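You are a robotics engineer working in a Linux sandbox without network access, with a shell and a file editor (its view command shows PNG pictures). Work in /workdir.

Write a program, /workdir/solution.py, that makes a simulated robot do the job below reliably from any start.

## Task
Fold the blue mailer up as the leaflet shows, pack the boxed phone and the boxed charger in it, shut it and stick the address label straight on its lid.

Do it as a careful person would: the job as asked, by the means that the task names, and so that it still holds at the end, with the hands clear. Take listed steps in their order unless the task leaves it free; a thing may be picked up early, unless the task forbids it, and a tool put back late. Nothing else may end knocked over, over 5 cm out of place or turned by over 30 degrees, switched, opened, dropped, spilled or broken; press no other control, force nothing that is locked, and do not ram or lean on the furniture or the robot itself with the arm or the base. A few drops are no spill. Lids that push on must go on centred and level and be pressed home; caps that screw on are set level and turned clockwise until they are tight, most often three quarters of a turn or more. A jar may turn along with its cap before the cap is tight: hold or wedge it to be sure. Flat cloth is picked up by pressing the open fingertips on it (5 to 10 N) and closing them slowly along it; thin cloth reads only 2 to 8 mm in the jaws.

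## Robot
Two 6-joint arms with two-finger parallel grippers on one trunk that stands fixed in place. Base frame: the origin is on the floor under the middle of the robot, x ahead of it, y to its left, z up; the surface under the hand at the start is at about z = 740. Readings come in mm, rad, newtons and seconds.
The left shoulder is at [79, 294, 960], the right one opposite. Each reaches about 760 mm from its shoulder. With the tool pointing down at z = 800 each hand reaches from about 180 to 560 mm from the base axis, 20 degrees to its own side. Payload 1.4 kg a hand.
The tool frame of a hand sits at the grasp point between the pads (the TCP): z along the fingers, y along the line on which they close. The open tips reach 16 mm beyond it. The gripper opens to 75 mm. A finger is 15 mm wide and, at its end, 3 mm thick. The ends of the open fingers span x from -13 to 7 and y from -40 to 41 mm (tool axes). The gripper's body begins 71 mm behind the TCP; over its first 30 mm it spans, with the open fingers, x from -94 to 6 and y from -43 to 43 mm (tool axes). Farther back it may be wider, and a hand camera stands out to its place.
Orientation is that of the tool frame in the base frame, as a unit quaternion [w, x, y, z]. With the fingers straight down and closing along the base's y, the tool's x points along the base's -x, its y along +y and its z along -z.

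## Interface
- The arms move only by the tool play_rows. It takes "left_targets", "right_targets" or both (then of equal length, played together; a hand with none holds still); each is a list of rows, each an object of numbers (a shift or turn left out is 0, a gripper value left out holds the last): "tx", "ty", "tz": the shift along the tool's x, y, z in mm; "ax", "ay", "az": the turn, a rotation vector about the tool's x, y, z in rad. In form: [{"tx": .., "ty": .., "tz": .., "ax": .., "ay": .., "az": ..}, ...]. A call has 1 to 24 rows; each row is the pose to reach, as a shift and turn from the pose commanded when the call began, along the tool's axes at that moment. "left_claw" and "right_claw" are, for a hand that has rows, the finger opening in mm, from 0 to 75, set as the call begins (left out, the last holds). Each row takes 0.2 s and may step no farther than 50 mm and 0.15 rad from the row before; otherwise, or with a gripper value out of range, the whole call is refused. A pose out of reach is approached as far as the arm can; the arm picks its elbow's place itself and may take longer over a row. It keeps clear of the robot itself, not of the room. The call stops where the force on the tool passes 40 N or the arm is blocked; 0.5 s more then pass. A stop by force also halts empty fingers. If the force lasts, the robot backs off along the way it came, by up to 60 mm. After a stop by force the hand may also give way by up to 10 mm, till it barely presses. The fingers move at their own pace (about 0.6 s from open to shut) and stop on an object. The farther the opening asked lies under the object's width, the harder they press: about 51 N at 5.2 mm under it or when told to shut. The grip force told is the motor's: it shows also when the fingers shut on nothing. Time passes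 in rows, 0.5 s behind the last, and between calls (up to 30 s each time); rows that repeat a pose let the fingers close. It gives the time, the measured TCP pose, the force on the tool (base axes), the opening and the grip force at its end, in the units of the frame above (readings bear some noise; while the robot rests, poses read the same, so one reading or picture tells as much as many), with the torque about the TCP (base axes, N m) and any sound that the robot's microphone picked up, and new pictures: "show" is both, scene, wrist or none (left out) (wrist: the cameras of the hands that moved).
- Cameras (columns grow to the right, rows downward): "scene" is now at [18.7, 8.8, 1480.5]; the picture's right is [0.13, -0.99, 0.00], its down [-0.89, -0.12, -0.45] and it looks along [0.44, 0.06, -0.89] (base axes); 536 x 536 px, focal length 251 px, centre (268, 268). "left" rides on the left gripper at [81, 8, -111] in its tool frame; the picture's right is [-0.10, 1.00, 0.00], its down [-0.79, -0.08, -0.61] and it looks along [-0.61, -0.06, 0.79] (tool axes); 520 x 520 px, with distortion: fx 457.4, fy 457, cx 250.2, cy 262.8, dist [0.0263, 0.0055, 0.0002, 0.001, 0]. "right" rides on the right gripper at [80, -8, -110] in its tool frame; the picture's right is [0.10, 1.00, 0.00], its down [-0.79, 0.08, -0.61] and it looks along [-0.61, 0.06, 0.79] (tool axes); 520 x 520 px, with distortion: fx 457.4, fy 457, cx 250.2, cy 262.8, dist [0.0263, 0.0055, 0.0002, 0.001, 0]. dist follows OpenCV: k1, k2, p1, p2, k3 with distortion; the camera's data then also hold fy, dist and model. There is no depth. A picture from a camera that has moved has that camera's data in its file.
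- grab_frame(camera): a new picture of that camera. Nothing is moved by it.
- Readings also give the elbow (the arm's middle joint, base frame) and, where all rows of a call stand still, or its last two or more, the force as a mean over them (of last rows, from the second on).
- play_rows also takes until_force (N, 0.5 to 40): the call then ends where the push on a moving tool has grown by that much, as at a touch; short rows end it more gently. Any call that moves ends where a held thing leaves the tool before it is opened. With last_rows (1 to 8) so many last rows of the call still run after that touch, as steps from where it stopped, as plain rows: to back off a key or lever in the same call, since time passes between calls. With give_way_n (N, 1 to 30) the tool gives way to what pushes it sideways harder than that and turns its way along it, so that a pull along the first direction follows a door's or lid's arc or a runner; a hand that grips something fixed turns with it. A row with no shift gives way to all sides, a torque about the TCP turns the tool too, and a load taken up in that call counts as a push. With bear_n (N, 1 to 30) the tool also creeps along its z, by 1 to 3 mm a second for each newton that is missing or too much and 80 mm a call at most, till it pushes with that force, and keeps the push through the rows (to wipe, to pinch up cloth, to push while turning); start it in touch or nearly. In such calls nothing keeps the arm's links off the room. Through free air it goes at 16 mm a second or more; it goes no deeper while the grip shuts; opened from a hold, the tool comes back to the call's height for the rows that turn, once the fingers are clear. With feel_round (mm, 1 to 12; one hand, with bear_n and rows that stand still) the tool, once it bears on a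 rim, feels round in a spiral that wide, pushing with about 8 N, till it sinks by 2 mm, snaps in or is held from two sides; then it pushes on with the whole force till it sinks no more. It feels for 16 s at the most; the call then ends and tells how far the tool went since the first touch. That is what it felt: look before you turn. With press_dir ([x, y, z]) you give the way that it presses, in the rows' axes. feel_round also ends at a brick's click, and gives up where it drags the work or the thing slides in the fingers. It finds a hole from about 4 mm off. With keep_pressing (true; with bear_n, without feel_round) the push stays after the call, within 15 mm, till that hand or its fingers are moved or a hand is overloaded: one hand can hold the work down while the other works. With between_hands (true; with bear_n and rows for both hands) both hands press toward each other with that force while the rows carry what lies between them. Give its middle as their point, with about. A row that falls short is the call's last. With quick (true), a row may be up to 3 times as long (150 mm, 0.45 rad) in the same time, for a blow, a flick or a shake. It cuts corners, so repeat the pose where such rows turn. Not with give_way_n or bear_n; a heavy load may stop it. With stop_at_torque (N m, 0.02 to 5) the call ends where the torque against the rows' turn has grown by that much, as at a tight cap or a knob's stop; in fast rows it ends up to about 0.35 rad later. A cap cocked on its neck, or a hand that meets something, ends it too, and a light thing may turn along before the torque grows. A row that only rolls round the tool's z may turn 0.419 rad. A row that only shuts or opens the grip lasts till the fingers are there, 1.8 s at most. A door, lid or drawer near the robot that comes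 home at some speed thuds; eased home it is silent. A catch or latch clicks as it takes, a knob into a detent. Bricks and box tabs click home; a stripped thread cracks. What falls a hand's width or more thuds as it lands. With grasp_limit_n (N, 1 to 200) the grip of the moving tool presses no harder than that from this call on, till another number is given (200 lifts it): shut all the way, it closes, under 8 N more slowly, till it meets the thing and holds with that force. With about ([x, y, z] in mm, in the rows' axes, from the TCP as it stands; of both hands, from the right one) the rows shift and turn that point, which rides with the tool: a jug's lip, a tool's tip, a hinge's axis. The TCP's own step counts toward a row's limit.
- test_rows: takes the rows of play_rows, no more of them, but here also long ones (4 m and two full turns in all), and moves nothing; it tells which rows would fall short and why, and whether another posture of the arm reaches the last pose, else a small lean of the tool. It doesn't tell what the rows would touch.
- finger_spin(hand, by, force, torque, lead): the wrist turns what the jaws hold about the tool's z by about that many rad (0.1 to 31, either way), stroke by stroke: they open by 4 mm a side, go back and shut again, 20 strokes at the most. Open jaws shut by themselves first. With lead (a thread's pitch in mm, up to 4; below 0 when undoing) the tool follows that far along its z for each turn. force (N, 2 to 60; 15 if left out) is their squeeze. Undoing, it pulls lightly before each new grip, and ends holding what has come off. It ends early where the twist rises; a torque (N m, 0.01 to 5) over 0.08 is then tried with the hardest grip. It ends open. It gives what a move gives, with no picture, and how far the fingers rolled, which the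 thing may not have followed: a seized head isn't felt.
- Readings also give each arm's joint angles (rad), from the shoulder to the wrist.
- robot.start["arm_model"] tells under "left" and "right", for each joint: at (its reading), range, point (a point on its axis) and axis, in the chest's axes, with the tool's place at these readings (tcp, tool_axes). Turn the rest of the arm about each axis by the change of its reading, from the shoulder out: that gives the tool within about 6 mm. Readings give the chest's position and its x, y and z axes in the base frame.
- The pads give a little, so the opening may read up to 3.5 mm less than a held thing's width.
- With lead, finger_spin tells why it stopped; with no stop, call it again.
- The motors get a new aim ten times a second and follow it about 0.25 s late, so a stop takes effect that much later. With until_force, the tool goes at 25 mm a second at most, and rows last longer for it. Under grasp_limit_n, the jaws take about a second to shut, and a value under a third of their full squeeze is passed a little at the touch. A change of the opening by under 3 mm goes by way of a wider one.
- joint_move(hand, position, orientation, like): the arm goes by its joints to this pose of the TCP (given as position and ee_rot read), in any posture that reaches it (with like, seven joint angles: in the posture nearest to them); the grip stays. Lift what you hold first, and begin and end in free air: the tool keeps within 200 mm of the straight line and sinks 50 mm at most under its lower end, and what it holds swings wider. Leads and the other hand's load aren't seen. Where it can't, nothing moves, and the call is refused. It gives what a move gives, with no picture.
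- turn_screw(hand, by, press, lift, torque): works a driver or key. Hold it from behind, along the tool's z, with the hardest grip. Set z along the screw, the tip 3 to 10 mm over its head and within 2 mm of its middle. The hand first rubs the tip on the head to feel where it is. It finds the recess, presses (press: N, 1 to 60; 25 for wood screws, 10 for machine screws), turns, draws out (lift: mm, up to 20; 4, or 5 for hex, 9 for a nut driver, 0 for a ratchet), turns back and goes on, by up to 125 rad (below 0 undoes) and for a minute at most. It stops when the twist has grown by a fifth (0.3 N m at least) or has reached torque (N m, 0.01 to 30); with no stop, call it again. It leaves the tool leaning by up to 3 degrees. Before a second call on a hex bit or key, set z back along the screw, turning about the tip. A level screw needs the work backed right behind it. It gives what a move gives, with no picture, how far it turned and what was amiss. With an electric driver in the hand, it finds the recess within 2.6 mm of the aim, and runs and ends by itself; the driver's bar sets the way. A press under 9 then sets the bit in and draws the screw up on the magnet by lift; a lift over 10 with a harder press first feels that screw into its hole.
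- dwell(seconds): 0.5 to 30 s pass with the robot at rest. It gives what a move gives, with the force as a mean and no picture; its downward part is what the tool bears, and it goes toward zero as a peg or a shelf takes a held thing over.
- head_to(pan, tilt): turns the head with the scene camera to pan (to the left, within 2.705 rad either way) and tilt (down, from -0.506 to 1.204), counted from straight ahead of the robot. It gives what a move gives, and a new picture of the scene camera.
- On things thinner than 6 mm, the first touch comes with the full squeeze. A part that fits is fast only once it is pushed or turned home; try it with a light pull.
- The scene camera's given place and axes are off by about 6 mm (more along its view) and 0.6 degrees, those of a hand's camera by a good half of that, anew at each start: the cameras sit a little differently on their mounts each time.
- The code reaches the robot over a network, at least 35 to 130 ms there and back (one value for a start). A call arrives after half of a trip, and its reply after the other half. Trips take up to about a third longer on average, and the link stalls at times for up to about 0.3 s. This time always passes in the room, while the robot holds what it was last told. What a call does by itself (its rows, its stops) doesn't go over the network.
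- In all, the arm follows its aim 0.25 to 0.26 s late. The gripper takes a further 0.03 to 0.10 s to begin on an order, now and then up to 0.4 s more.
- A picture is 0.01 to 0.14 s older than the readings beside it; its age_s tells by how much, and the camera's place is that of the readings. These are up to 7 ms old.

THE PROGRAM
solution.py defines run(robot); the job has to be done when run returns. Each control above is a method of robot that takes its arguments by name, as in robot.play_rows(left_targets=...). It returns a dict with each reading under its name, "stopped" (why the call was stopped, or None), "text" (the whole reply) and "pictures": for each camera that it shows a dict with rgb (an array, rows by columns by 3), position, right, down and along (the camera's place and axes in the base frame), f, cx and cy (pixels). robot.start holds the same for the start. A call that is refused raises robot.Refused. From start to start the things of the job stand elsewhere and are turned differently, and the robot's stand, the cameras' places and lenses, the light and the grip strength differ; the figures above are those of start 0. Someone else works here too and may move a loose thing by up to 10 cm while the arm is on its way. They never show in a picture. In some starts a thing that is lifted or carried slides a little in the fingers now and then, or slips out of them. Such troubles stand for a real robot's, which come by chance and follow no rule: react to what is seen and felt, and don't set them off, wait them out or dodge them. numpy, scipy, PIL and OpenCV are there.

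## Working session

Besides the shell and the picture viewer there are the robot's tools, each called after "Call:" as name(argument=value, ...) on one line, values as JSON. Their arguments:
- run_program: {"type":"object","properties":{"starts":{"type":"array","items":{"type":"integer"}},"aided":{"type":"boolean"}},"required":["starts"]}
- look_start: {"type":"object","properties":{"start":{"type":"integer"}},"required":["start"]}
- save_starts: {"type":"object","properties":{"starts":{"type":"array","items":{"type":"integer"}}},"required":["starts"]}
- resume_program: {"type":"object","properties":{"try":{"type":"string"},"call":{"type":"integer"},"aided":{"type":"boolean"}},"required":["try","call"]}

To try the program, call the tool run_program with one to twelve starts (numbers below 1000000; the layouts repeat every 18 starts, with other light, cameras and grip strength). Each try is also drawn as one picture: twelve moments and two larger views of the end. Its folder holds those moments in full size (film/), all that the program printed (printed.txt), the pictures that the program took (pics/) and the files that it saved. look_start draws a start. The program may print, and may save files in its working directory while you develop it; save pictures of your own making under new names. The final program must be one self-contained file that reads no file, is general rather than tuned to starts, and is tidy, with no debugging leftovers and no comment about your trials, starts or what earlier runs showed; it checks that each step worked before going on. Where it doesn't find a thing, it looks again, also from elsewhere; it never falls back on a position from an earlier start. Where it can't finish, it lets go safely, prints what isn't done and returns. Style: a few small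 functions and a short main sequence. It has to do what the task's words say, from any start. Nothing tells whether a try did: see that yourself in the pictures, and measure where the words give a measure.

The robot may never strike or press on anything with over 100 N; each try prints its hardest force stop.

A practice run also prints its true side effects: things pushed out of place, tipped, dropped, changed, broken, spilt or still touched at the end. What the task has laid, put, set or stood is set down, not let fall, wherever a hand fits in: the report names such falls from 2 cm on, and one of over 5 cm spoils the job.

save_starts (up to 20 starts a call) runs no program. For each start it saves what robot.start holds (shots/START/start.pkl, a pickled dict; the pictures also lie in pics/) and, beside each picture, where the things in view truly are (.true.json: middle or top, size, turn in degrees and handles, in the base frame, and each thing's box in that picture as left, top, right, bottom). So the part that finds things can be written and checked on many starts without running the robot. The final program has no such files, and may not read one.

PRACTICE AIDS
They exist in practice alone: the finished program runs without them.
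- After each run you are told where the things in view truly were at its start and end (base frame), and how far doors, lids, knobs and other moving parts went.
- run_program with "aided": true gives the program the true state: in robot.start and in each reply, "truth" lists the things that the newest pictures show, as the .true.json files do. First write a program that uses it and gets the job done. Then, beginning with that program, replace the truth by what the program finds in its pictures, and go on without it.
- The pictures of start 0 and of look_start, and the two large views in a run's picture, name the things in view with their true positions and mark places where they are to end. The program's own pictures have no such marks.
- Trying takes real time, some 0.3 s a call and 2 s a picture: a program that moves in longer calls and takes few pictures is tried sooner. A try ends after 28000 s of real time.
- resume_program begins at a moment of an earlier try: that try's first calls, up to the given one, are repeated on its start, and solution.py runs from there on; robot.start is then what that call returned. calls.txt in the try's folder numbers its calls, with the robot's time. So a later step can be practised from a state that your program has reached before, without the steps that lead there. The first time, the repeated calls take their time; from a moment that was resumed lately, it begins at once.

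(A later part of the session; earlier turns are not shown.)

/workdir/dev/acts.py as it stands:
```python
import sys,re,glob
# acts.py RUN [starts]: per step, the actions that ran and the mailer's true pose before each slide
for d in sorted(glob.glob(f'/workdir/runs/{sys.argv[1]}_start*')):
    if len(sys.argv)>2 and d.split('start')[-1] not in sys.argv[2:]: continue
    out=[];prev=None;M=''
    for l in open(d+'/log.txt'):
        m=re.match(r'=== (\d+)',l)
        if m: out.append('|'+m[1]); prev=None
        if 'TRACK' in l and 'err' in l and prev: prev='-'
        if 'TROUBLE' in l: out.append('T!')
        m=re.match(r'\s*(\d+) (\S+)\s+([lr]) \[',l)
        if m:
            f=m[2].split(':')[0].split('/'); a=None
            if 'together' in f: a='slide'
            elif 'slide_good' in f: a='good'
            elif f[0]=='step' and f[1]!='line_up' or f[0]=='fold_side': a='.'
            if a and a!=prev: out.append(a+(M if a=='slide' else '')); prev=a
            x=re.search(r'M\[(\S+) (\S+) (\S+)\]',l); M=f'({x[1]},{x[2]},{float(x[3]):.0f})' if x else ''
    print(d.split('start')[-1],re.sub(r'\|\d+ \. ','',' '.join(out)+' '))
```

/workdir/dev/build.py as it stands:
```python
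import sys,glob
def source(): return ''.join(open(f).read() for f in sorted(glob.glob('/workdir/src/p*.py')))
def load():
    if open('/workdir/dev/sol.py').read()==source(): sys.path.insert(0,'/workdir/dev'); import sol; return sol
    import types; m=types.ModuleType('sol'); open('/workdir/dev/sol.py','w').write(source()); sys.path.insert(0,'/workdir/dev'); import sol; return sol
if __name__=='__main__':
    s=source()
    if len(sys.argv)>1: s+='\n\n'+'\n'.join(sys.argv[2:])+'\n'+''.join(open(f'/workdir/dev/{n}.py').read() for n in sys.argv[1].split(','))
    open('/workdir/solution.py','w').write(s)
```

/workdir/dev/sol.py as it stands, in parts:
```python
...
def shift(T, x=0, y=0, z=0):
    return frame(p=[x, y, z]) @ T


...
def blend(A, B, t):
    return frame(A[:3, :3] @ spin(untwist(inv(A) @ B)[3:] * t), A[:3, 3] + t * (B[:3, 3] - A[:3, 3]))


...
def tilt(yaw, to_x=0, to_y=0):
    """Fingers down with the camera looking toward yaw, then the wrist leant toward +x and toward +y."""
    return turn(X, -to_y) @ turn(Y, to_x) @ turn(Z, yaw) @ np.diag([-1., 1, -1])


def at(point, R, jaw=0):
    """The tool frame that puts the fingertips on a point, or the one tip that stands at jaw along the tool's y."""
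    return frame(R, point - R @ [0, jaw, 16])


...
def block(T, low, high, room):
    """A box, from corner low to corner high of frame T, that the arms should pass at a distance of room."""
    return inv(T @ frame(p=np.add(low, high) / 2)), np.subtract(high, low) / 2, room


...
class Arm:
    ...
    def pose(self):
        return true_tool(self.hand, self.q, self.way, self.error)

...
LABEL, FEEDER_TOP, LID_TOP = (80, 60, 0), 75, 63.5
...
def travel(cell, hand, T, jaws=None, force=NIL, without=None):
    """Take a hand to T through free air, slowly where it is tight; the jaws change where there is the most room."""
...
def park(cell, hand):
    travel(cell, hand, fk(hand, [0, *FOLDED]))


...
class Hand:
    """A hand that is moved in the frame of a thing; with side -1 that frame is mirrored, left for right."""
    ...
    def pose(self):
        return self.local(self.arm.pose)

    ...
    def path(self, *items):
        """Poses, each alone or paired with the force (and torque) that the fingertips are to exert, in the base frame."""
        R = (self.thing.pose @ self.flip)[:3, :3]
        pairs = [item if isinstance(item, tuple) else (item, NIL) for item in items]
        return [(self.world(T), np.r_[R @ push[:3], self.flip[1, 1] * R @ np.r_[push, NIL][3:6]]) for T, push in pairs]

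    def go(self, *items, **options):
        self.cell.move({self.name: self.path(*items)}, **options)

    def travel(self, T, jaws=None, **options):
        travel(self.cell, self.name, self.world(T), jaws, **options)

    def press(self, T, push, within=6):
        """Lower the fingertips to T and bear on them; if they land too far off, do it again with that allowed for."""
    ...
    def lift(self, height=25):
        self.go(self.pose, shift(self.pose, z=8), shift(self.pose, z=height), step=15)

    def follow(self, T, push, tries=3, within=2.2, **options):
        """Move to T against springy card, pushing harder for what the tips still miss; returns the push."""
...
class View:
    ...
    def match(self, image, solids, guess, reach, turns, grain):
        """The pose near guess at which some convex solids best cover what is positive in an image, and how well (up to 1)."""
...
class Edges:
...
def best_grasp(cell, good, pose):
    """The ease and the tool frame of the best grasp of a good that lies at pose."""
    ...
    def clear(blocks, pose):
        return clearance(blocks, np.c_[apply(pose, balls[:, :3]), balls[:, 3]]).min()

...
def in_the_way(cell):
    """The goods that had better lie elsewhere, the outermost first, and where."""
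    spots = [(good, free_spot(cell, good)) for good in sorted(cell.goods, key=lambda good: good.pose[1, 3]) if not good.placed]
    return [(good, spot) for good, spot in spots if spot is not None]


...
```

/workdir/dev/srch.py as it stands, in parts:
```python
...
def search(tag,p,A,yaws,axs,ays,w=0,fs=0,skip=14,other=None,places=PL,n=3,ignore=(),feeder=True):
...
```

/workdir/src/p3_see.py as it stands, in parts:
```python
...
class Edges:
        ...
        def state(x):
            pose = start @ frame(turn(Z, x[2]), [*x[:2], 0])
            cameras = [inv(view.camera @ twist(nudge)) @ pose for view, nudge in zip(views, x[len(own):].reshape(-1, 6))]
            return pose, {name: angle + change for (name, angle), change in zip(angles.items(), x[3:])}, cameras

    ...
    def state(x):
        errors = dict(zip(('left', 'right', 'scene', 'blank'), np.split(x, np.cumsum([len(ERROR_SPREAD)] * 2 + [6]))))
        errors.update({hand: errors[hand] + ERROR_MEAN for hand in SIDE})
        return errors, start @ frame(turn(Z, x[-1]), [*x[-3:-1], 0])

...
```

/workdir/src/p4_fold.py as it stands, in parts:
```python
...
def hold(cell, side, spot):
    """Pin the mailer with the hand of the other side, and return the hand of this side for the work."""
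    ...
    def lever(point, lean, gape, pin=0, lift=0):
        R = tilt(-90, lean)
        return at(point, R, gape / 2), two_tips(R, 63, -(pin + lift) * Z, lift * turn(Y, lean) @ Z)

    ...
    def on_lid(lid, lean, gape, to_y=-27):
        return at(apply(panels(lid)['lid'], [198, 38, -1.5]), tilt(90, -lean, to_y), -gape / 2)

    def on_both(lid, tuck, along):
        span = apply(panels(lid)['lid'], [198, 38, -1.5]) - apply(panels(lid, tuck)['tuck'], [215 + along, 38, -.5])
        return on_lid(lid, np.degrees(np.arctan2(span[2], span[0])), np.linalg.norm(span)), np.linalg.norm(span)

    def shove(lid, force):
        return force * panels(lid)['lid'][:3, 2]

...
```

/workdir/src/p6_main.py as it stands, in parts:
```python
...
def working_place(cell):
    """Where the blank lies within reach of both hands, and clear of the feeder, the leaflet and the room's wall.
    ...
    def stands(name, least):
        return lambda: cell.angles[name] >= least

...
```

```bash
cd /workdir; awk '/^=== 3 /,/^=== stop/' runs/096_start58/log.txt | grep -v "travel:" | sed 's/  */ /g; s/\[ /[/g; s/step\///' | python3 -c "
import sys,re
for l in sys.stdin:
    l=re.sub(r'(-?\d+)\.(\d?)(?=[ \]])',lambda m:str(round(float(m.group(0)))),l.strip()); print(l[:130])" | head -52
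```

```text
=== 3 lift the front wall (call 202, clock 400, real 388, cpu 45) M[383 27 -4] F=16 rbe=-10 lbe=-10 B=83
206 pry_front/press:539 l [-80 46 6] e[-1 1 -1] w75 g0 r4 | M[383 27 -4] F=16 rbe=-10 lbe=-10 B=83
207 pry_front/press:540 l [-83 44 -1] e[-3 -1 -1] w74 g0 r17 | M[383 27 -4] F=16 rbe=-10 lbe=-10 B=83
! 208 ['stopped in row 9 (left hand): the held thing left the tool; the commanded pose is now the measured one']
209 pry_front:1100 l [-87 44 -1] e[-7 -1 -2] w59 g5 r17 | M[383 28 -3] F=16 rbe=-10 lbe=-10 B=82
210 pry_front:1100 l [-88 44 -1 ] e[-8 -1 -2 ] w57 g12 r20 | M[382 29 -3] F=17 rbe=-10 lbe=-10 B=82
211 pry_front:1101 l [-84 44 8] e[3 1 -2] w58 g12 r16 | M[382 29 -3] F=34 rbe=-10 lbe=-10 B=82
212 pry_front:1104 l [-77 46 21] e[3 1 1] w49 g15 r18 | M[382 29 -3] F=59 rbe=-10 lbe=-10 B=64
213 pry_front:1105 l [-81 45 23] e[-2 1 3] w54 g0 r6 | M[383 28 -3] F=26 rbe=-10 lbe=-10 B=64
214 pry_front:1106 l [-95 44 83] e[-5 0 -2] w70 g0 r8 | M[383 29 -3] F=21 rbe=-10 lbe=-10 B=64
217 TRACK ['s', 'l'] err [2 -3 0] lfe:-4/0 F:21/21 lo:-5/0 B:63/64 (1.0s)
=== 4 fold the front wall (call 217, clock 428, real 416, cpu 47) M[383 29 -3] F=21 rbe=-10 lbe=-10 B=64
221 fork_front/press:539 l [-91 5 13] e[-1 0 -1] w59 g0 r4 | M[383 28 -3] F=18 rbe=-10 lbe=-10 B=64
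222 fork_front/press:540 l [-91 2 6] e[-2 -3 -2] w58 g1 r6 | M[383 28 -3] F=16 rbe=-10 lbe=-10 B=64
223 fold_front/fork_front:1171 l [-94 4 14] e[-6 -1 5] w35 g13 r6 | M[382 29 -3] F=24 rbe=-10 lbe=-10 B=64
224 fold_front/fork_front:1173 l [-95 4 29] e[-8 0 -2] w19 g10 r3 | M[382 29 -3] F=37 rbe=-10 lbe=-10 B=64
225 fold_front/fork_front:1173 l [-78 6 46] e[-27 1 -5] w10 g21 r11 | M[382 29 -3] F=62 rbe=-10 lbe=-10 B=64
226 fold_front/fork_front:1174 l [-22 3 43] e[1 -2 2] w2 g57 r11 | M[382 29 -3] F=126 rbe=-7 lbe=-7 B=51 Lid=-2
227 fold_front/fork_front:1175 l [-34 8 27] e[-9 3 -8] w25 g1 r5 | M[383 28 -3] F=108 rbe=-7 lbe=-7 B=61 Lid=-2
228 fold_front/fork_front:1176 l [-81 16 40] e[-6 -1 -3] w25 g0 r6 | M[383 28 -3] F=62 rbe=-7 lbe=-7 B=61 Lid=-2
230 fold_front:1188 l [-75 17 42] e[-1 0 -1] w25 g0 r4 | M[383 28 -3] F=62 rbe=-7 lbe=-7 B=61 Lid=-2
231 fold_front:1189 l [-21 18 39] e[-13 1 -8] w26 g1 r9 | M[383 28 -3] F=117 rbe=-7 lbe=-7 B=61 Lid=-2
232 fold_front/bear_down:1081 l [-32 27 25] e[-11 9 -14] w26 g2 r4 | M[383 28 -4] F=104 rbe=-7 lbe=-7 B=61 Lid=-2
233 fold_front/bear_down:1081 l [-35 42 6] e[-3 15 -18] w25 g1 r6 | M[387 28 -4] F=95 rbe=-7 lbe=-7 B=62 Lid=-2
234 fold_front/bear_down:1081 l [-35 43 4] e[0 2 -3] w25 g0 r26 | M[387 28 -4] F=96 rbe=-7 lbe=-7 B=62 Lid=-2
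235 fold_front/bear_down:1081 l [-36 43 3] e[0 0 -1] w25 g0 r30 | M[387 28 -4] F=96 rbe=-7 lbe=-7 B=62 Lid=-2
236 fold_front:1192 l [-95 44 72 ] e[-2 1 -1] w25 g0 r3 | M[383 28 -4] F=48 rbe=-7 lbe=-7 B=63 Lid=-2
240 TRACK ['s', 'l'] err [2 -2 0] F:49/48 lo:-6/0 rt:3/-0 lt:4/0 li:3/-0 rbe:-11/-7 B:63/63 (1.1s)
242 fold_front:1187 l [-87 16 30] e[-4 -1 -3 ] w26 g0 r4 | M[383 28 -4] F=45 rbe=-7 lbe=-7 B=63 Lid=-2
244 fold_front:1188 l [-87 17 30] e[-4 0 -2] w26 g0 r4 | M[383 28 -4] F=46 rbe=-7 lbe=-7 B=63 Lid=-2
245 fold_front:1189 l [-23 19 39] e[-16 2 -8] w25 g1 r8 | M[383 28 -4] F=114 rbe=-7 lbe=-7 B=63 Lid=-2
246 fold_front/bear_down:1081 l [-35 28 23] e[-12 9 -16] w25 g1 r3 | M[384 28 -4] F=98 rbe=-7 lbe=-7 B=63 Lid=-2
247 fold_front/bear_down:1081 l [-37 40 6] e[-2 12 -17] w25 g0 r8 | M[385 28 -4] F=95 rbe=-7 lbe=-7 B=63 Lid=-2
248 fold_front/bear_down:1081 l [-38 41 4] e[0 1 -2] w25 g0 r24 | M[385 28 -4] F=95 rbe=-7 lbe=-7 B=63 Lid=-2
249 fold_front/bear_down:1081 l [-38 41 3 ] e[-1 0 -1] w25 g0 r29 | M[385 28 -4] F=95 rbe=-7 lbe=-7 B=63 Lid=-2
250 fold_front:1192 l [-97 41 71] e[-1 0 -2] w25 g0 r5 | M[382 29 -4] F=48 rbe=-7 lbe=-7 B=64 Lid=-2
254 TRACK ['s', 'l'] err [2 -2 0] F:49/48 lo:-6/0 rt:3/-0 lt:4/0 li:4/-0 rbe:-12/-7 B:64/64 (1.0s)
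256 fold_front:1187 l [-85 16 28] e[-2 0 -4] w25 g0 r4 | M[382 28 -4] F=44 rbe=-7 lbe=-7 B=64 Lid=-2
258 fold_front:1188 l [-85 17 31] e[-2 0 -1] w25 g0 r5 | M[382 28 -4] F=48 rbe=-7 lbe=-7 B=64 Lid=-2
259 fold_front:1189 l [-22 19 40] e[-15 2 -8] w25 g1 r8 | M[382 28 -4] F=115 rbe=-7 lbe=-7 B=64 Lid=-2
260 fold_front/bear_down:1081 l [-34 29 24] e[-12 10 -15] w25 g1 r2 | M[383 28 -4] F=98 rbe=-7 lbe=-7 B=64 Lid=-2
261 fold_front/bear_down:1081 l [-36 42 6] e[-2 13 -18 ] w25 g1 r5 | M[385 28 -4] F=94 rbe=-7 lbe=-7 B=64 Lid=-2
262 fold_front/bear_down:1081 l [-37 44 4] e[0 1 -2] w25 g0 r23 | M[385 28 -4] F=95 rbe=-7 lbe=-7 B=64 Lid=-2
263 fold_front/bear_down:1081 l [-37 44 3] e[0 0 0] w25 g0 r30 | M[385 28 -4] F=95 rbe=-7 lbe=-7 B=64 Lid=-2
264 fold_front:1192 l [-97 44 73] e[-2 0 0] w25 g0 r4 | M[382 29 -4] F=48 rbe=-7 lbe=-7 B=65 Lid=-2
268 TRACK ['s', 'l'] err [2 -2 0] F:49/48 lo:-6/0 rt:3/-0 lt:4/0 li:4/0 rbe:-13/-7 B:64/65 (0.9s)
270 fold_front:1187 l [-86 15 29] e[-3 -1 -4] w25 g0 r4 | M[382 29 -4] F=45 rbe=-7 lbe=-7 B=65 Lid=-2
272 fold_front:1188 l [-87 17 31] e[-4 0 -2] w25 g0 r8 | M[382 29 -4] F=46 rbe=-7 lbe=-7 B=65 Lid=-2
273 fold_front:1189 l [-23 19 40] e[-16 2 -8] w25 g1 r9 | M[382 28 -4] F=114 rbe=-7 lbe=-7 B=65 Lid=-2
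274 fold_front/bear_down:1081 l [-35 29 23 ] e[-12 10 -17] w25 g1 r2 | M[383 28 -4] F=98 rbe=-7 lbe=-7 B=65 Lid=-2
275 fold_front/bear_down:1081 l [-37 43 6] e[-2 14 -17] w25 g1 r7 | M[385 28 -4] F=95 rbe=-7 lbe=-7 B=65 Lid=-2
276 fold_front/bear_down:1081 l [-37 44 4] e[0 1 -2] w25 g0 r25 | M[385 28 -4] F=96 rbe=-7 lbe=-7 B=65 Lid=-2
```

```bash
cd /workdir; for s in 55 56 59 61 63 66; do echo "-- $s"; awk '/^=== 4 /,/^=== 5/' runs/096_start$s/log.txt | grep "fork_front\|fold_front\|bear_down" | python3 -c "
import sys,re
o=[]
for l in sys.stdin:
    m=re.match(r'\s*(\d+) (\S+)\s+([lr]) \[(.*?)\] e\[(.*?)\] w(\d+) g(-?\d+) r(\d+) \| M\[(\S+) ',l)
    if m and 'travel' not in l and 'press' not in l: o.append(m[2].split('/')[-1][:4]+':F%s,B%s,x%s'%((re.search(r' F=(-?\d+)',l) or [0,0])[1],(re.search(r' B=(-?\d+)',l) or [0,0])[1],m[9]))
print(' '.join(o)[:330])"; done; python3 dev/acts.py 096 | cut -c1-220
```

```text
-- 55
fork:F26,B84,x372 fork:F52,B84,x372 fork:F88,B84,x372 fork:F126,B51,x372 fork:F109,B61,x372 fork:F62,B61,x372 fold:F62,B61,x372 fold:F123,B62,x372 bear:F134,B62,x372 bear:F140,B62,x372 bear:F143,B62,x372 bear:F147,B62,x372 fold:F83,B62,x372
-- 56
fork:F25,B66,x385 fork:F47,B66,x385 fork:F88,B66,x385 fork:F125,B52,x385 fork:F108,B62,x385 fork:F62,B62,x385 fold:F62,B62,x385 fold:F121,B62,x385 bear:F133,B62,x385 bear:F140,B62,x385 bear:F143,B62,x385 bear:F147,B62,x386 fold:F82,B62,x386
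-- 59
fork:F29,B63,x350 fork:F44,B63,x350 fork:F89,B63,x350 fork:F127,B50,x350 fork:F110,B60,x350 fork:F63,B60,x350 fold:F63,B60,x350 fold:F127,B60,x350 bear:F137,B60,x350 bear:F141,B60,x350 bear:F144,B60,x350 bear:F148,B60,x350 fold:F84,B61,x350
-- 61
fork:F25,B64,x376 fork:F42,B64,x376 fork:F62,B64,x376 fork:F126,B52,x376 fork:F110,B60,x376 fork:F62,B60,x376 fold:F62,B60,x376 fold:F122,B61,x376 bear:F133,B61,x377 bear:F140,B61,x377 bear:F144,B61,x377 bear:F148,B61,x377 fold:F83,B61,x377
-- 63
fork:F26,B68,x343 fork:F43,B68,x343 fork:F88,B68,x343 fork:F126,B53,x343 fork:F109,B60,x343 fork:F63,B61,x343 fold:F63,B61,x343 fold:F123,B61,x344 bear:F134,B61,x344 bear:F140,B61,x344 bear:F143,B61,x344 bear:F148,B61,x344 fold:F82,B61,x344
-- 66
fork:F26,B66,x366 fork:F45,B66,x366 fork:F81,B66,x366 fork:F126,B51,x366 fork:F109,B61,x366 fork:F63,B61,x366 fold:F63,B61,x366 fold:F124,B61,x366 bear:F133,B61,x366 bear:F140,B61,x366 bear:F144,B61,x366 bear:F148,B61,x366 fold:F84,B61,x366
55 |0 good slide(463,248,-8) . . |3 |11 T! T! T! T! T! 
56 |0 good good slide(428,134,17) slide(427,41,17) . slide(359,39,-1) . slide(403,31,-12) . . . |17 
58 |0 good good slide(440,-14,-15) . . . . . T! 
59 |0 good slide(419,102,-31) slide(350,49,-11) . . . . . T! 
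60 |0 slide(364,65,33) . . . . . T! 
61 |0 slide(420,10,11) slide(359,11,-5) . . . . . T! 
63 |0 good good slide(317,37,-30) . . slide(362,-20,-12) . . . . T! 
64 |0 good slide(416,26,18) . . . . . T! 
66 |0 good slide(390,119,28) slide(393,37,1) . . |17 slide(365,32,-2) 
67 |0 good good slide(410,77,-10) . . . |17 slide(370,35,0) 
69 |0 slide(295,89,37) slide(324,37,21) T! T! T! T! T! T! 
70 |0 good good slide(413,56,36) good slide(396,-15,2) . . . slide(302,-32,16) good slide(333,-43,8) . . . T! 
```

```bash
cd /workdir; awk '/^=== 11 /,0' runs/096_start55/log.txt | grep -v "travel:" | sed 's/  */ /g; s/\[ /[/g; s/step\///' | cut -c1-140 | head -40; grep MOVED runs/096_start55/log.txt; grep "find " runs/096_start55/log.txt | head -12; ls runs/096_start55/pics | tail -22 | tr '\n' ' '
```

```text
=== 11 pack the phone (call 442, clock 913, real 846, cpu 79) M[372 54 3.4] F=82 lfe=89 rfe=89 ri=97 rt=82 ro=90 lo=90 lt=82 B=82 li=98 rbe=
443 release/lift:548 l [-11.1 38.8 90.5] e[-0.1 2.6 1.3] w0 g40 r3 | M[372 54 3.4] F=82 lfe=89 rfe=89 ri=97 rt=82 ro=90 lo=90 lt=82 B=82 li=
448 TRACK ['s', 'l', 'r'] err [1.6 -1.4 0.1] ri:91/97 rt:88/82 lt:88/82 li:91/98 (0.7s)
 find scene phone [325.1 80. 743. ] 108 score -0.30
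 find scene phone [364.2 -309.7 740. ] 51 score 0.76
 find scene charger [318.5 102.5 762. ] 78 score -0.14
 find scene charger [359.8 -354.3 740. ] -45 score 0.51
 find scene charger [322.7 -2. 762. ] 78 score -0.13
 find scene charger [358.8 -352. 740. ] -43 score 0.51
 find scene charger [317.2 30.7 762. ] 78 score -0.19
 find scene charger [566.9 -330.2 740. ] -90 score 0.44
 find scene charger [323.3 -3.3 762. ] 114 score -0.17
 find scene charger [358.8 -354. 740. ] -45 score 0.48
 TROUBLE the charger cannot be found
467 TRACK ['s', 'l', 'r'] err [1.6 -1.3 0.1] ri:91/97 rt:88/82 lt:88/82 li:91/98 (0.8s)
 find scene charger [315.2 46.1 762. ] 108 score -0.16
 find scene charger [359.8 -354.3 740. ] -45 score 0.50
 find scene charger [317.3 12.8 762. ] 78 score -0.16
 find scene charger [358.8 -352. 740. ] -44 score 0.51
 find scene charger [317.7 51.3 762. ] 78 score -0.19
 find scene charger [566.9 -330.2 740. ] -90 score 0.44
 find scene charger [314.2 47.7 762. ] 114 score -0.17
 find scene charger [357.8 -354.3 740. ] -45 score 0.47
 TROUBLE the charger cannot be found
486 TRACK ['s', 'l', 'r'] err [1.8 -1.4 0.1] ri:91/97 rt:88/82 lt:88/82 li:91/98 (0.7s)
 find scene charger [313.3 72. 762. ] 72 score -0.17
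 find scene charger [360.1 -353.3 740. ] -45 score 0.50
 find scene charger [319.7 2.7 762. ] 72 score -0.16
 find scene charger [358.8 -352. 740. ] -44 score 0.52
 find scene charger [320.1 101.3 762. ] 78 score -0.15
 find scene charger [561.9 -332.2 740. ] -90 score 0.44
 find scene charger [314.7 46.7 762. ] 114 score -0.17
 find scene charger [358.1 -354.7 740. ] -45 score 0.47
 TROUBLE the charger cannot be found
505 TRACK ['s', 'l', 'r'] err [1.6 -1.3 0.1] ri:91/97 rt:88/82 lt:88/82 li:91/98 (0.7s)
 find scene charger [317.7 23.5 762. ] 114 score -0.19
 find scene charger [359.8 -354.3 740. ] -45 score 0.49
 find scene charger [313.8 25.3 762. ] 114 score -0.18
 find scene charger [358.8 -352. 740. ] -44 score 0.53
 find scene charger [317.8 28.7 762. ] 78 score -0.19
   MOVED 75 boxed phone [ 478. -124.  749.] -> [ 362. -303.  749.] -39.0
   MOVED 101 boxed charger [563.  17. 750.] -> [507. -77. 750.] 139.0
      find scene phone [ 480.9 -128.1  740. ] 52 score 0.74
      find scene charger [564.9  13.2 740. ] 59 score 0.80
      find scene label [386.6 577.  815. ] 12 score 0.80
      find scene phone [ 482.3 -128.   740. ] 52 score 0.74
      find scene charger [567.6  14.  740. ] 59 score 0.79
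      find scene label [388.9 584.4 815. ] 12 score 0.74
      find scene phone [ 482.3 -128.   740. ] 52 score 0.74
      find scene charger [567.6  14.  740. ] 59 score 0.79
      find scene phone [ 364.2 -309.7  740. ] 51 score 0.76
      find scene phone [325.1  80.  743. ] 108 score -0.30
      find scene phone [ 364.2 -309.7  740. ] 51 score 0.76
      find scene charger [318.5 102.5 762. ] 78 score -0.14
543_scene.json 543_scene.png 544_left.json 544_left.png 545_right.json 545_right.png 550_scene.json 550_scene.png 551_scene.json 551_scene.png 552_scene.json 552_scene.png 553_scene.json 553_scene.png 554_scene.json 554_scene.png 555_scene.json 555_scene.png 556_scene.json 556_scene.png 557_scene.json 557_scene.png 
```

```bash
cd /workdir/dev; cat > /tmp/a.py <<'EOF'
from off import *
c,st=state('096_start55',11); print(c.corner,c.front,c.leaflet,[g.pose[:3,3] for g in c.goods],[g.sure for g in c.goods])
print({k:(v.get('centre'),v.get('yaw')) for k,v in st['T'].items() if 'boxed' in k})
EOF
cp /tmp/a.py a_.py; python3 a_.py; ls ../runs/096_start55/pics | grep scene.png | sed -n '25,60p' | tr '\n' ' '; sed -n '/^class View/,/^def find_thing/p' ../src/p3_see.py | sed -n '/^def match/,$p'
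```

```text
(np.float64(1047.4166522288913), np.float64(210.77222529189453)) 264.91665222889117 739.9166522288912 [array([ 364.2, -309.7,  740. ]), array([567.6,  14. , 740. ])] [True, True]
{'boxed phone': ([362.0, -303.0, 749.0], -39.0), 'boxed charger': ([500.0, -88.0, 750.0], 142.0)}
326_scene.png 353_scene.png 424_scene.png 431_scene.png 481_scene.png 486_scene.png 493_scene.png 494_scene.png 495_scene.png 496_scene.png 497_scene.png 498_scene.png 499_scene.png 500_scene.png 505_scene.png 512_scene.png 513_scene.png 514_scene.png 515_scene.png 516_scene.png 517_scene.png 518_scene.png 519_scene.png 524_scene.png 531_scene.png 532_scene.png 533_scene.png 534_scene.png 535_scene.png 536_scene.png 537_scene.png 538_scene.png 543_scene.png 550_scene.png 551_scene.png 552_scene.png def match_mailer(view, angles, guess, reach, turns):
    return view.match(view.card - view.table, panel_solids(angles), guess, reach, turns, 4)


def match_thing(view, thing, guess, reach, turns, grain):
    image = {'phone': view.green + view.white / 2 - view.table - view.card,
             'charger': view.white + view.orange - 2 * view.green - view.table - view.card,
             'label': 2 * cv2.morphologyEx(view.white, cv2.MORPH_CLOSE, np.ones((3, 3))) - 1}[thing.name]
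    corners = np.array([[x, y, z] for x in (-.5, .5) for y in (-.5, .5) for z in (0, 1)]) * thing.size
    return view.match(image, [corners], guess, reach, turns, grain)


def find_thing(view, thing, guess, reach, turned):
```

View /workdir/runs/096_start55/pics/550_scene.png

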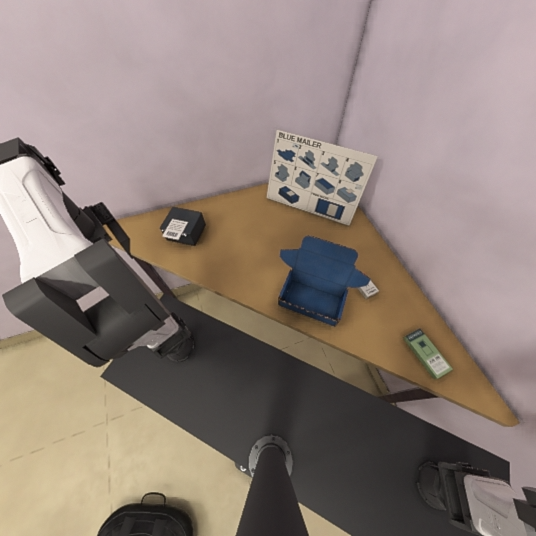

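```bash
cd /workdir; awk '/^=== 0 /,0' runs/096_start69/log.txt | grep -v "travel:\|find " | sed 's/  */ /g; s/\[ /[/g; s/step\///' | python3 -c "
import sys,re
for l in sys.stdin:
    l=re.sub(r'(-?\d+)\.(\d?)(?=[ \]])',lambda m:str(round(float(m.group(0)))),l.strip()); print(l[:330 if '!' in l or 'REF' in l else 110])" | grep -v together | sed -n '8,42p'
```

```text
82 TRACK ['s', 'l', 'r'] err [2 1 0] (1.1s)
86 TRACK ['s', 'l'] err [2 0 0] lw:4/0 (0.3s)
90 TRACK ['s', 'r'] err [1 1 -1] rw:4/0 (0.5s)
95 line_up/slide_mailer:1065 l [82 138 2] e[3 -3 2] w0 g44 r5 | M[314 40 17]
95 line_up/slide_mailer:1065 r [61 -137 -1] e[-1 2 -1] w0 g43 r7 | M[314 40 17]
96 line_up/slide_mailer:1065 l [82 138 1] e[3 -3 1] w0 g44 r6 | M[313 40 17]
96 line_up/slide_mailer:1065 r [56 -137 0] e[-6 2 0] w0 g44 r2 | M[313 40 17]
104 TRACK ['s', 'l', 'r'] err [2 1 0] (0.4s)
! 106 ['left hand out of reach, approached as far as the arm can: row 17 (row 17: the arm would meet the other arm; short by 9 mm and 0 rad)']
TROUBLE an arm could not reach
! 109 ['left hand out of reach, approached as far as the arm can: row 2 (row 2: the arm would meet the other arm; short by 16 mm and 0 rad)']
TROUBLE an arm could not reach
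109 let_go/back_off:1715 l [-78 -28 26] e[0 0 0] w75 g0 r5 | M[313 40 17]
REFUSED 111 joint_move it found no way there; nothing moved
TROUBLE it found no way there; nothing moved
REFUSED 113 joint_move it found no way there; nothing moved
TROUBLE it found no way there; nothing moved
TROUBLE the hands cannot get clear, or a thing is lost
Traceback (most recent call last):
File "solution.py", line 1753, in step
action()
~~~~~~^^
File "solution.py", line 1096, in pry_front
approach(hand, shift(T, z=25), 75)
~~~~~~~~^^^^^^^^^^^^^^^^^^^^^^^^^^
File "solution.py", line 927, in approach
hand.travel(T, jaws)
~~~~~~~~~~~^^^^^^^^^
File "solution.py", line 533, in travel
travel(self.cell, self.name, self.world(T), jaws, **options)
~~~~~~^^^^^^^^^^^^^^^^^^^^^^^^^^^^^^^^^^^^^^^^^^^^^^^^^^^^^^
File "solution.py", line 480, in travel
cell.move({hand: path[change:]}, step=48, jaws=jaws, hold=max(0, 3 + change - len(path)))
~~~~~~~~~^^^^^^^^^^^^^^^^^^^^^^^^^^^^^^^^^^^^^^^^^^^^^^^^^^^^^^^^^^^^^^^^^^^^^^^^^^^^^^^^
File "solution.py", line 1851, in logged
```

```bash
cd /workdir/dev; cat > a_.py <<'EOF'
from off import *
c,st=state('096_start69',99)
for h,a in c.arms.items(): print(h,a.pose[:3,3],a.q,a.aim[:3,3],a.width)
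A,B=c.arms['left'].shape,c.arms['right'].shape
d=cdist(A[:,:3],B[:,:3])-A[:,3:]-B[:,3]
for k in np.argsort(d.ravel())[:4]:
    i,j=np.unravel_index(k,d.shape); print(i,j,A[i],B[j],d[i,j])
print(len(A), d[20:,20:].min())
EOF
python3 a_.py; cat dry.py | head -70
```

```text
left [247.6  -8.3 782. ] [ 1.1  0.7  1.7  0.8  1.6 -0.3] [255.   -3.6 784.1] 74.9
right [ 329.9 -160.4  988.8] [ 0.4 -0.   1.8  1.2  1.2 -1.2] [ 327.6 -158.   993.5] 75.1
38 0 [272.4 -92.1 948.9  40. ] [ 291.6 -158.9  976.3    5. ] 29.723463763701787
38 1 [272.4 -92.1 948.9  40. ] [ 290.3 -160.9  986.3    7. ] 33.30429925391739
38 3 [272.4 -92.1 948.9  40. ] [ 286.9 -151.4 1005.1    9. ] 34.01360407215191
39 9 [ 250.4  -51.5 1022.2   40. ] [ 276.5 -132.8 1058.9   15. ] 37.96346638602917
50 48.22439957381802
"""offline dry run of the opening with a perfect robot (no pictures but the start's)"""
import os,glob,build,pickle,json,time,sys; S=build.load(); from sol import *
np.set_printoptions(precision=1,suppress=True,linewidth=200)
class Fake:
    class Refused(Exception): pass
    def __init__(s,k):
        s.start=pickle.load(open(f'/workdir/shots/{k}/start.pkl','rb')); s.k=k; s.T={h:read_tool(s.start,h) for h in SIDE}; s.w=dict.fromkeys(SIDE,75); s.n=s.rows=0
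    def reply(s):
        r=dict(text='heard: click',stopped=None); s.n+=1
        for h in SIDE:
            a=s.cell.arms[h]; T=fk(h,a.goal_q) if s.soft else s.T[h]
            r.update({h+'_position':T[:3,3],h+'_ee_rot':np.roll(Rotation.from_matrix(T[:3,:3]).as_quat(),1),h+'_width':s.w[h],h+'_finger_force':18})
        return r
    def joint_move(s,hand,position,orientation):
        s.T[hand]=frame(Rotation.from_quat(np.roll(orientation,-1)).as_matrix(),position); s.soft=False; return s.reply()
    def play_rows(s,**kw):
        s.soft=True
        for h in SIDE:
            s.w[h]=kw.get(h+'_claw',s.w[h]); s.rows+=len(kw.get(h+'_targets',[]))
        return s.reply()
    def grab_frame(s,camera):
        for f in sorted(glob.glob(f'/workdir/runs/*_start{s.k}/cal.pkl')): return dict(pictures=dict(scene=pickle.load(open(f,'rb'))['views'][0]['picture']))
        try: return pickle.load(open(f'/workdir/runs/076_start{s.k}/survey.pkl','rb'))
        except OSError: return s.start
import traceback
NAMES=['table','plate','pole','wallL','wallR','leaflet','feeder','phone','charger']+list(PANELS)+['other','otherbody']
_move=Rig.move; BAD={}
def move(cell,paths,**kw):
    for h,p in paths.items(): check(cell,h,p,**kw)
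    _move(cell,paths,**kw)
def check(cell,hand,path,**kw):
    fr=[f for f in traceback.extract_stack() if f.name not in('move','check','together','go','<lambda>','<module>')]; trav=fr[-1].name=='travel'
    who=[f for f in fr if f.name not in('travel','press','lift','follow','approach')][-1]; key=f'{who.name}:{who.lineno} {hand[0]}'+(' T' if trav else '')
    sp=Space(cell,hand,kw.get('jaws') or cell.arms[hand].width)
    for T,_ in path:
        m=margin(hand,T); r=sp.room(ik(hand,T)); b=BAD.setdefault(key,{})
        if m<.05: b['reach']=min(b.get('reach',9),round(m,2))
        for n,v,lim in zip(NAMES,r,[-18,-8,-10,-8,-8,-8,-8]+[-9 if trav else -99]*19+[-15,-25]):
            if v<lim: b[n]=min(b.get(n,9),round(v))
Rig.move=move
def look(cell,doubt=()):
    free=[hand for hand in SIDE if not cell.held or hand!=cell.held[0]]
    for hand in sorted(free,key=lambda hand:cell.arms[hand].goal[2,3]): stand_by(cell,hand)
S.has_moved=lambda *a:False; S.look=look; S.calibrate=lambda c,v:None; S.approach=lambda h,T,j:h.travel(T,j); S.find_closely=lambda *a:0
mv=Rig.play
class V:
    def __init__(s,*a): pass
for k in map(int,sys.argv[1:]):
    r=Fake(k); c=r.cell=Cell(r); t=time.time(); BAD.clear(); S.View=View
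    scene=seek(c,find_all); c.place=working_place(c); print('start',k,c.mailer.pose[:2,3],round(heading(c.mailer.pose)),'->',c.place[:2,3],'corner',np.array(c.corner),'front',round(c.front),'leaflet',round(c.leaflet)); S.View=V
    try:
        hand_views(c); line_up(c); print('prepared',r.n,r.rows,f'{time.time()-t:.0f}s')
        for what,action,aims,done in __import__('itertools').islice(job(c),int(os.environ.get('N',99))):
            line_up(c)
            if what.startswith('pack'): 
                def play(cell,a,*p,**o):
                    if o.get('right_claw')==0 and o.get('grasp_limit_n')==32: o['right_claw']=GOODS[what.split()[-1]][1]
                    mv(cell,a,**o)
                Rig.play=play; action(); Rig.play=mv; action.args[1].placed=True
            else:
                action()
                c.angles.update(aims); look(c)
    except Trouble as e: print('TROUBLE',e,traceback.format_exc().splitlines()[-8:-3:2])
    print('calls',r.n,'rows',r.rows,f'{time.time()-t:.0f}s')
    for key,b in BAD.items():
        b={k:v for k,v in b.items() if k in NAMES[1:9]+['reach'] or v<-30}
        if b: print('  ',key,' '.join(f'{k}:{v}' for k,v in b.items()))
```

```bash
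cd /workdir; for s in 67 66 56; do echo "-- $s"; awk '/^=== 16 /,0' runs/096_start$s/log.txt | grep -v "travel:\|find " | python3 -c "
import sys,re
o=[];last=None
for l in sys.stdin:
    m=re.match(r'\s*(\d+) (\S+)\s+([lr]) \[(.*?)\] e\[(.*?)\] w(\d+) g(-?\d+) r(\d+) \| (M\[.*?\])',l)
    if m:
        g=lambda k:(re.search(rf' {k}=(-?\d+)',l) or [0,0])[1]
        s='B%s,L%s,T%s,F%s'%(g('B'),g('Lid'),g('Tk'),g('F')); M=re.sub(r'\.\d','',m[9]); name=m[2].split('/')[-1].split(':')[0][:5]
        if (s,M)!=last: o.append(f'{m[1]}{name}:{s}'+(M if not last or M!=last[1] else ''))
        last=(s,M)
    elif 'TRACK' in l: o.append('['+' '.join(x for x in l.split() if x.startswith(('B:','Lid:','Tk:')))+']')
print(' '.join(o))"; done; tail -3 runs/096_start67/log.txt | cut -c1-500
```

```text
-- 67
603shut_:B86,L0,T48,F82M[370 35 0] 604shut_:B91,L34,T47,F82 605follo:B91,L49,T47,F82 606follo:B91,L42,T48,F82 608follo:B91,L41,T51,F82 609follo:B91,L42,T62,F82 612follo:B91,L41,T67,F82 614follo:B91,L42,T69,F82 615follo:B91,L48,T72,F82 616follo:B91,L44,T75,F82 617follo:B91,L44,T76,F82 618follo:B91,L40,T93,F82 619follo:B91,L41,T92,F82 620follo:B91,L42,T90,F82 621follo:B91,L47,T94,F82 622follo:B91,L41,T104,F82 623follo:B91,L40,T104,F82 624follo:B91,L45,T113,F82 625follo:B91,L43,T116,F82 626follo:B91,L42,T117,F82 627follo:B91,L44,T120,F82 628follo:B91,L49,T115,F82 629follo:B91,L50,T115,F82 630follo:B91,L58,T114,F82 633follo:B91,L64,T115,F82 634shut_:B91,L59,T99,F82 635shut_:B91,L70,T67,F82 636shut_:B91,L85,T29,F82 637shut_:B91,L86,T26,F82 638lift:B91,L58,T49,F82 [B:87/86 Lid:37/37 Tk:64/63] 644shut_:B86,L37,T63,F82 645shut_:B86,L54,T63,F82 646follo:B87,L54,T62,F82 647follo:B87,L48,T62,F82 648follo:B87,L49,T62,F82 650follo:B87,L51,T62,F82 651follo:B87,L48,T62,F82 652follo:B87,L49,T62,F82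 655follo:B87,L52,T69,F82 656follo:B87,L50,T70,F82 657follo:B87,L50,T69,F82 658follo:B87,L54,T76,F82 659follo:B87,L53,T77,F82 660follo:B86,L50,T93,F82 663follo:B86,L57,T99,F82 664follo:B82,L54,T104,F82 666follo:B82,L60,T96,F82 667follo:B82,L62,T95,F82M[371 35 0] 668follo:B82,L71,T92,F82 670follo:B82,L76,T93,F82 671shut_:B82,L74,T89,F82 672shut_:B82,L79,T89,F82 673shut_:B85,L98,T81,F82M[370 35 0] [B:86/85 Lid:96/98 Tk:82/81] [] [] 690toget:B85,L98,T81,F82M[369 36 1] 691toget:B85,L98,T81,F82M[369 67 -18] 693slide:B85,L97,T81,F82 [] [] 724lay_l:B85,L97,T82,F82 725lay_l:B85,L97,T82,F82M[368 67 -18] 726lay_l:B85,L97,T81,F82 727lay_l:B85,L98,T81,F82M[368 69 -18] 729lay_l:B84,L98,T80,F82 [Lid:98/98]
-- 66
596shut_:B86,L0,T47,F83M[365 33 -1] 597shut_:B91,L36,T47,F83 598follo:B91,L49,T47,F83 599follo:B91,L44,T48,F83 600follo:B91,L43,T48,F83 601follo:B91,L42,T50,F83 602follo:B91,L40,T64,F83M[365 32 -1] 604follo:B91,L41,T64,F83 605follo:B91,L47,T65,F83 606follo:B91,L45,T68,F83 607follo:B91,L41,T70,F83 608follo:B91,L44,T77,F83 610follo:B91,L46,T86,F83 611follo:B91,L44,T88,F83 613follo:B91,L42,T104,F83 615follo:B91,L41,T103,F83 616follo:B91,L43,T113,F83 617follo:B91,L49,T116,F83 618follo:B91,L50,T115,F83 620follo:B91,L56,T117,F83 621follo:B91,L58,T115,F83 623follo:B91,L65,T116,F83 625follo:B91,L65,T115,F83 626shut_:B91,L63,T100,F83 627shut_:B91,L68,T100,F83 628shut_:B91,L92,T88,F83 630lift:B91,L91,T88,F83 [B:91/91 Lid:91/91 Tk:88/88] [] [] 646toget:B91,L91,T88,F83M[364 33 -1] 647toget:B91,L91,T88,F83M[362 33 -20] 648slide:B91,L91,T88,F83M[363 33 -21] 649slide:B91,L91,T88,F83M[364 33 -22] [Lid:85/91] [] 681lay_l:B91,L91,T88,F83M[363 33 -21] 682lay_l:B91,L91,T88,F83M[360 34 -21] 683lay_l:B91,L92,T88,F83M[360 35 -22] 684lay_l:B90,L93,T86,F83 685lay_l:B89,L94,T85,F83 695press:B89,L94,T86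,F83 697press:B89,L94,T85,F83 698press:B89,L94,T86,F83 [Lid:93/94]
-- 56
801shut_:B87,L0,T47,F83M[370 32 1] 802shut_:B91,L35,T47,F83 803follo:B91,L49,T47,F83 804follo:B91,L43,T47,F83 806follo:B91,L41,T51,F83 807follo:B91,L42,T62,F83 810follo:B91,L45,T65,F83 811follo:B91,L43,T67,F83 812follo:B91,L43,T77,F83 813follo:B91,L43,T78,F83 814follo:B91,L44,T87,F83 816follo:B91,L43,T88,F83 817follo:B91,L43,T100,F83 818follo:B91,L41,T115,F83 819follo:B91,L42,T115,F83 821follo:B91,L48,T116,F83 822follo:B91,L49,T116,F83M[370 33 1] 823follo:B91,L49,T115,F83 824follo:B91,L58,T115,F83 826follo:B91,L58,T114,F83M[370 32 1] 827follo:B91,L64,T114,F83 828shut_:B91,L61,T100,F83 829shut_:B91,L64,T100,F83 830shut_:B91,L92,T88,F83 832lift:B91,L91,T88,F83 [B:91/91 Lid:90/91 Tk:112/88] [Tk:112/88] 859lay_l:B91,L91,T88,F83M[368 32 1] 861lay_l:B91,L92,T88,F83M[367 32 1] 863lay_l:B91,L91,T88,F83 881press:B91,L91,T88,F83M[366 32 1] [Lid:90/91 Tk:106/88]
767 park/travel:480              r [   6.4 -388.2  286.6] e[-0.8  0.1  0.8] w74 g0 r3 | M[368 69 -18.4] lfe=89 lo=90 lt=81 li=99 F=82 rfe=89 ri=99 rt=80 ro=90 lbe=89 rbe=89 B=84 rw=89 lw=89 Lid=98 Tk=80
      find scene label [363.2  51.1 803.5] -18 score 0.84
=== stop END M[368 69 -18.4] lfe=89 lo=90 lt=81 li=99 F=82 rfe=89 ri=99 rt=80 ro=90 lbe=89 rbe=89 B=84 rw=89 lw=89 Lid=98 Tk=80 [{'name': 'address label', 'centre': [364.0, 50.0, 804.0], 'size': [60.0, 80.0, 0.0], 'yaw': -109.0, 'tilt': 3, 'foot_top_z': [802.0, 806.0]}, {'name': 'label feeder', 'centre': [409.0, 461.0, 777.0], 'size': [120.0, 118.0, 75.0], 'yaw': -85.0, 'tilt': 0, 'foot_top_z': [740.0, 815.0]}]
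```

```bash
cd /workdir; cat > /tmp/e.py <<'EOF'
import sys; sys.path.insert(0,'/workdir/dev'); from sub import sub
sub(4,"(140, 63, 20, -25, 50, 60, -15, 40), (155, 60, 20, -25, 50, 60, -13, 40))","(140, 63, 20, -25, 50, 60, -15, 40), (155, 60, 20, -25, 50, 60, -13, 40),\n             (168, 58, 20, -25, 50, 60, -13, 40))")
sub(4,"66, [0, 0, -22, 0, 264, 0], 30)","66, [0, 0, -28, 0, 336, 0], 30)")
sub(4,"in ((3.5, 8, 0), (6, 14, 0)","in ((4, 4.5, 0), (4.5, 8.5, 0), (6, 14, 0)")
sub(4,"""    T, push = lever(edge + 70.5 * X, -3.5, 75, 21, -4)
""","""    T, push = lever(edge + 70.5 * X, -3.5, 75, 21, -4)
    if not cell.held:
        park(cell, 'right')
""")
sub(4,"""    for lid in (50, 58, 66):
        push = hand.follow(on_both(lid, 116, 36)[0], push)
    hand.go((on_lid(68, 30, 48), shove(68, 2.5) + 2 * X), jaws=48, step=8)
    hand.go((on_lid(70, 5, 60), shove(70, 3)), jaws=60, step=8)
    hand.go((on_lid(80, 0, 60), shove(80, 4)), (on_lid(90, -3, 60, -35), shove(90, 6)), step=6)
    hand.go((hand.goal, shove(90, 12)), step=4, hold=2)
    hand.lift(40)
""","""    for lid in (50, 58, 65):
        push = hand.follow(on_both(lid, 116, 36)[0], push)
    T, gape = on_both(71, 113, 29)
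    hand.follow(T, push, jaws=gape)
    hand.go((on_lid(73, 30, 46), shove(73, 2.8) + 1.5 * X), jaws=46, step=8)
    hand.go((on_lid(75, 5, 60), shove(75, 3)), jaws=60, step=8)
    hand.go((on_lid(82, 0, 60), shove(82, 4)), (on_lid(90, -3, 60, -35), shove(90, 6)), step=6)
    hand.go((hand.goal, shove(90, 12)), step=4, hold=2)
    hand.lift(40)


def square_lid(cell):
    \"\"\"Press on the shut lid and draw it toward the front, until the back wall stands upright.\"\"\"
    hold(cell, -1, 'wall')
    hand, T = Hand(cell, 'right'), at([10, 0, LID_TOP], tilt(90, 0, -30))
    hand.travel(shift(T, z=25), 0)
    hand.press(T, [-3, 0, -10])
    hand.go((shift(T, -5), [-7, 0, -13]), step=2, hold=2)
    hand.lift()
""")
sub(6,"""stands('lid', 84)
""","""stands('lid', 84)
    yield 'press the lid home', partial(square_lid, cell), {'lid': 91, 'back': 90}, stands('back', 87.5)
""")
sub(5,"np.array([-2.5, 0, -13])","np.array([-4, 0, -13])")
sub(2,"""        blocks += [block(self.feeder, [-21, -62, -FEEDER_TOP], [105, 62, 0], 15)] * (without is not self.label)
""","""        if without is not self.label:
            blocks += [block(self.feeder, [-21, -62, -FEEDER_TOP], [105, 62, 0], 15), block(self.feeder, [-40, -30, -3], [40, 30, 0], 20)]
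""")
sub(2,"[:7 if fixed else None]","[:8 if fixed else None]")
sub(5,"""    for x, y in steps:
        pose, spare = shift(good.pose, x, y), 10 * bool(x or y)
        if (clear(work, pose) > spare and pose[0, 3] > cell.front + 50 + spare and clear(about, pose) > 2 * spare - 5
                and all(clear(about, blend(good.pose, pose, t)) > here for t in np.arange(.1, 1, .1))
                and best_grasp(cell, good, pose)[0] > spare / 2):
""","""    for less, (x, y) in product((0, 15, 30), steps):
        pose, spare = shift(good.pose, x, y), 10 * bool(x or y)
        if (clear(work, pose) > spare - less and pose[0, 3] > cell.front + 50 + spare and clear(about, pose) > 2 * spare - 5 - less / 2
                and all(clear(about, blend(good.pose, pose, t)) > here - less / 4 for t in np.arange(.1, 1, .1))
                and best_grasp(cell, good, pose)[0] > spare / 2 - less / 6):
""")
EOF
python3 /tmp/e.py; sed -i "s/'feeder','phone'/'feeder','label','phone'/; s/\[-18,-8,-10,-8,-8,-8,-8\]/[-18,-8,-10,-8,-8,-8,-8,-8]/; s/NAMES\[1:9\]/NAMES[1:10]/" dev/dry.py
cd dev; cat > a_.py <<'EOF'
from off import *
c,st=state('096_start55',0); c.place=working_place(c); print(c.place[:2,3])
for _ in range(3):
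    t=time.time(); r=in_the_way(c); print([(g.name,g.pose[:2,3],p[:2,3]) for g,p in r],time.time()-t)
    for g,p in r[:1]: g.pose=p
EOF
python3 a_.py
```

```text
[361.6  65. ]
[('phone', array([ 482.3, -128. ]), array([ 362.3, -308. ]))] 0.573148250579834
[('charger', array([567.6,  14. ]), array([ 507.6, -166. ]))] 0.2751297950744629
[] 0.09520316123962402
```

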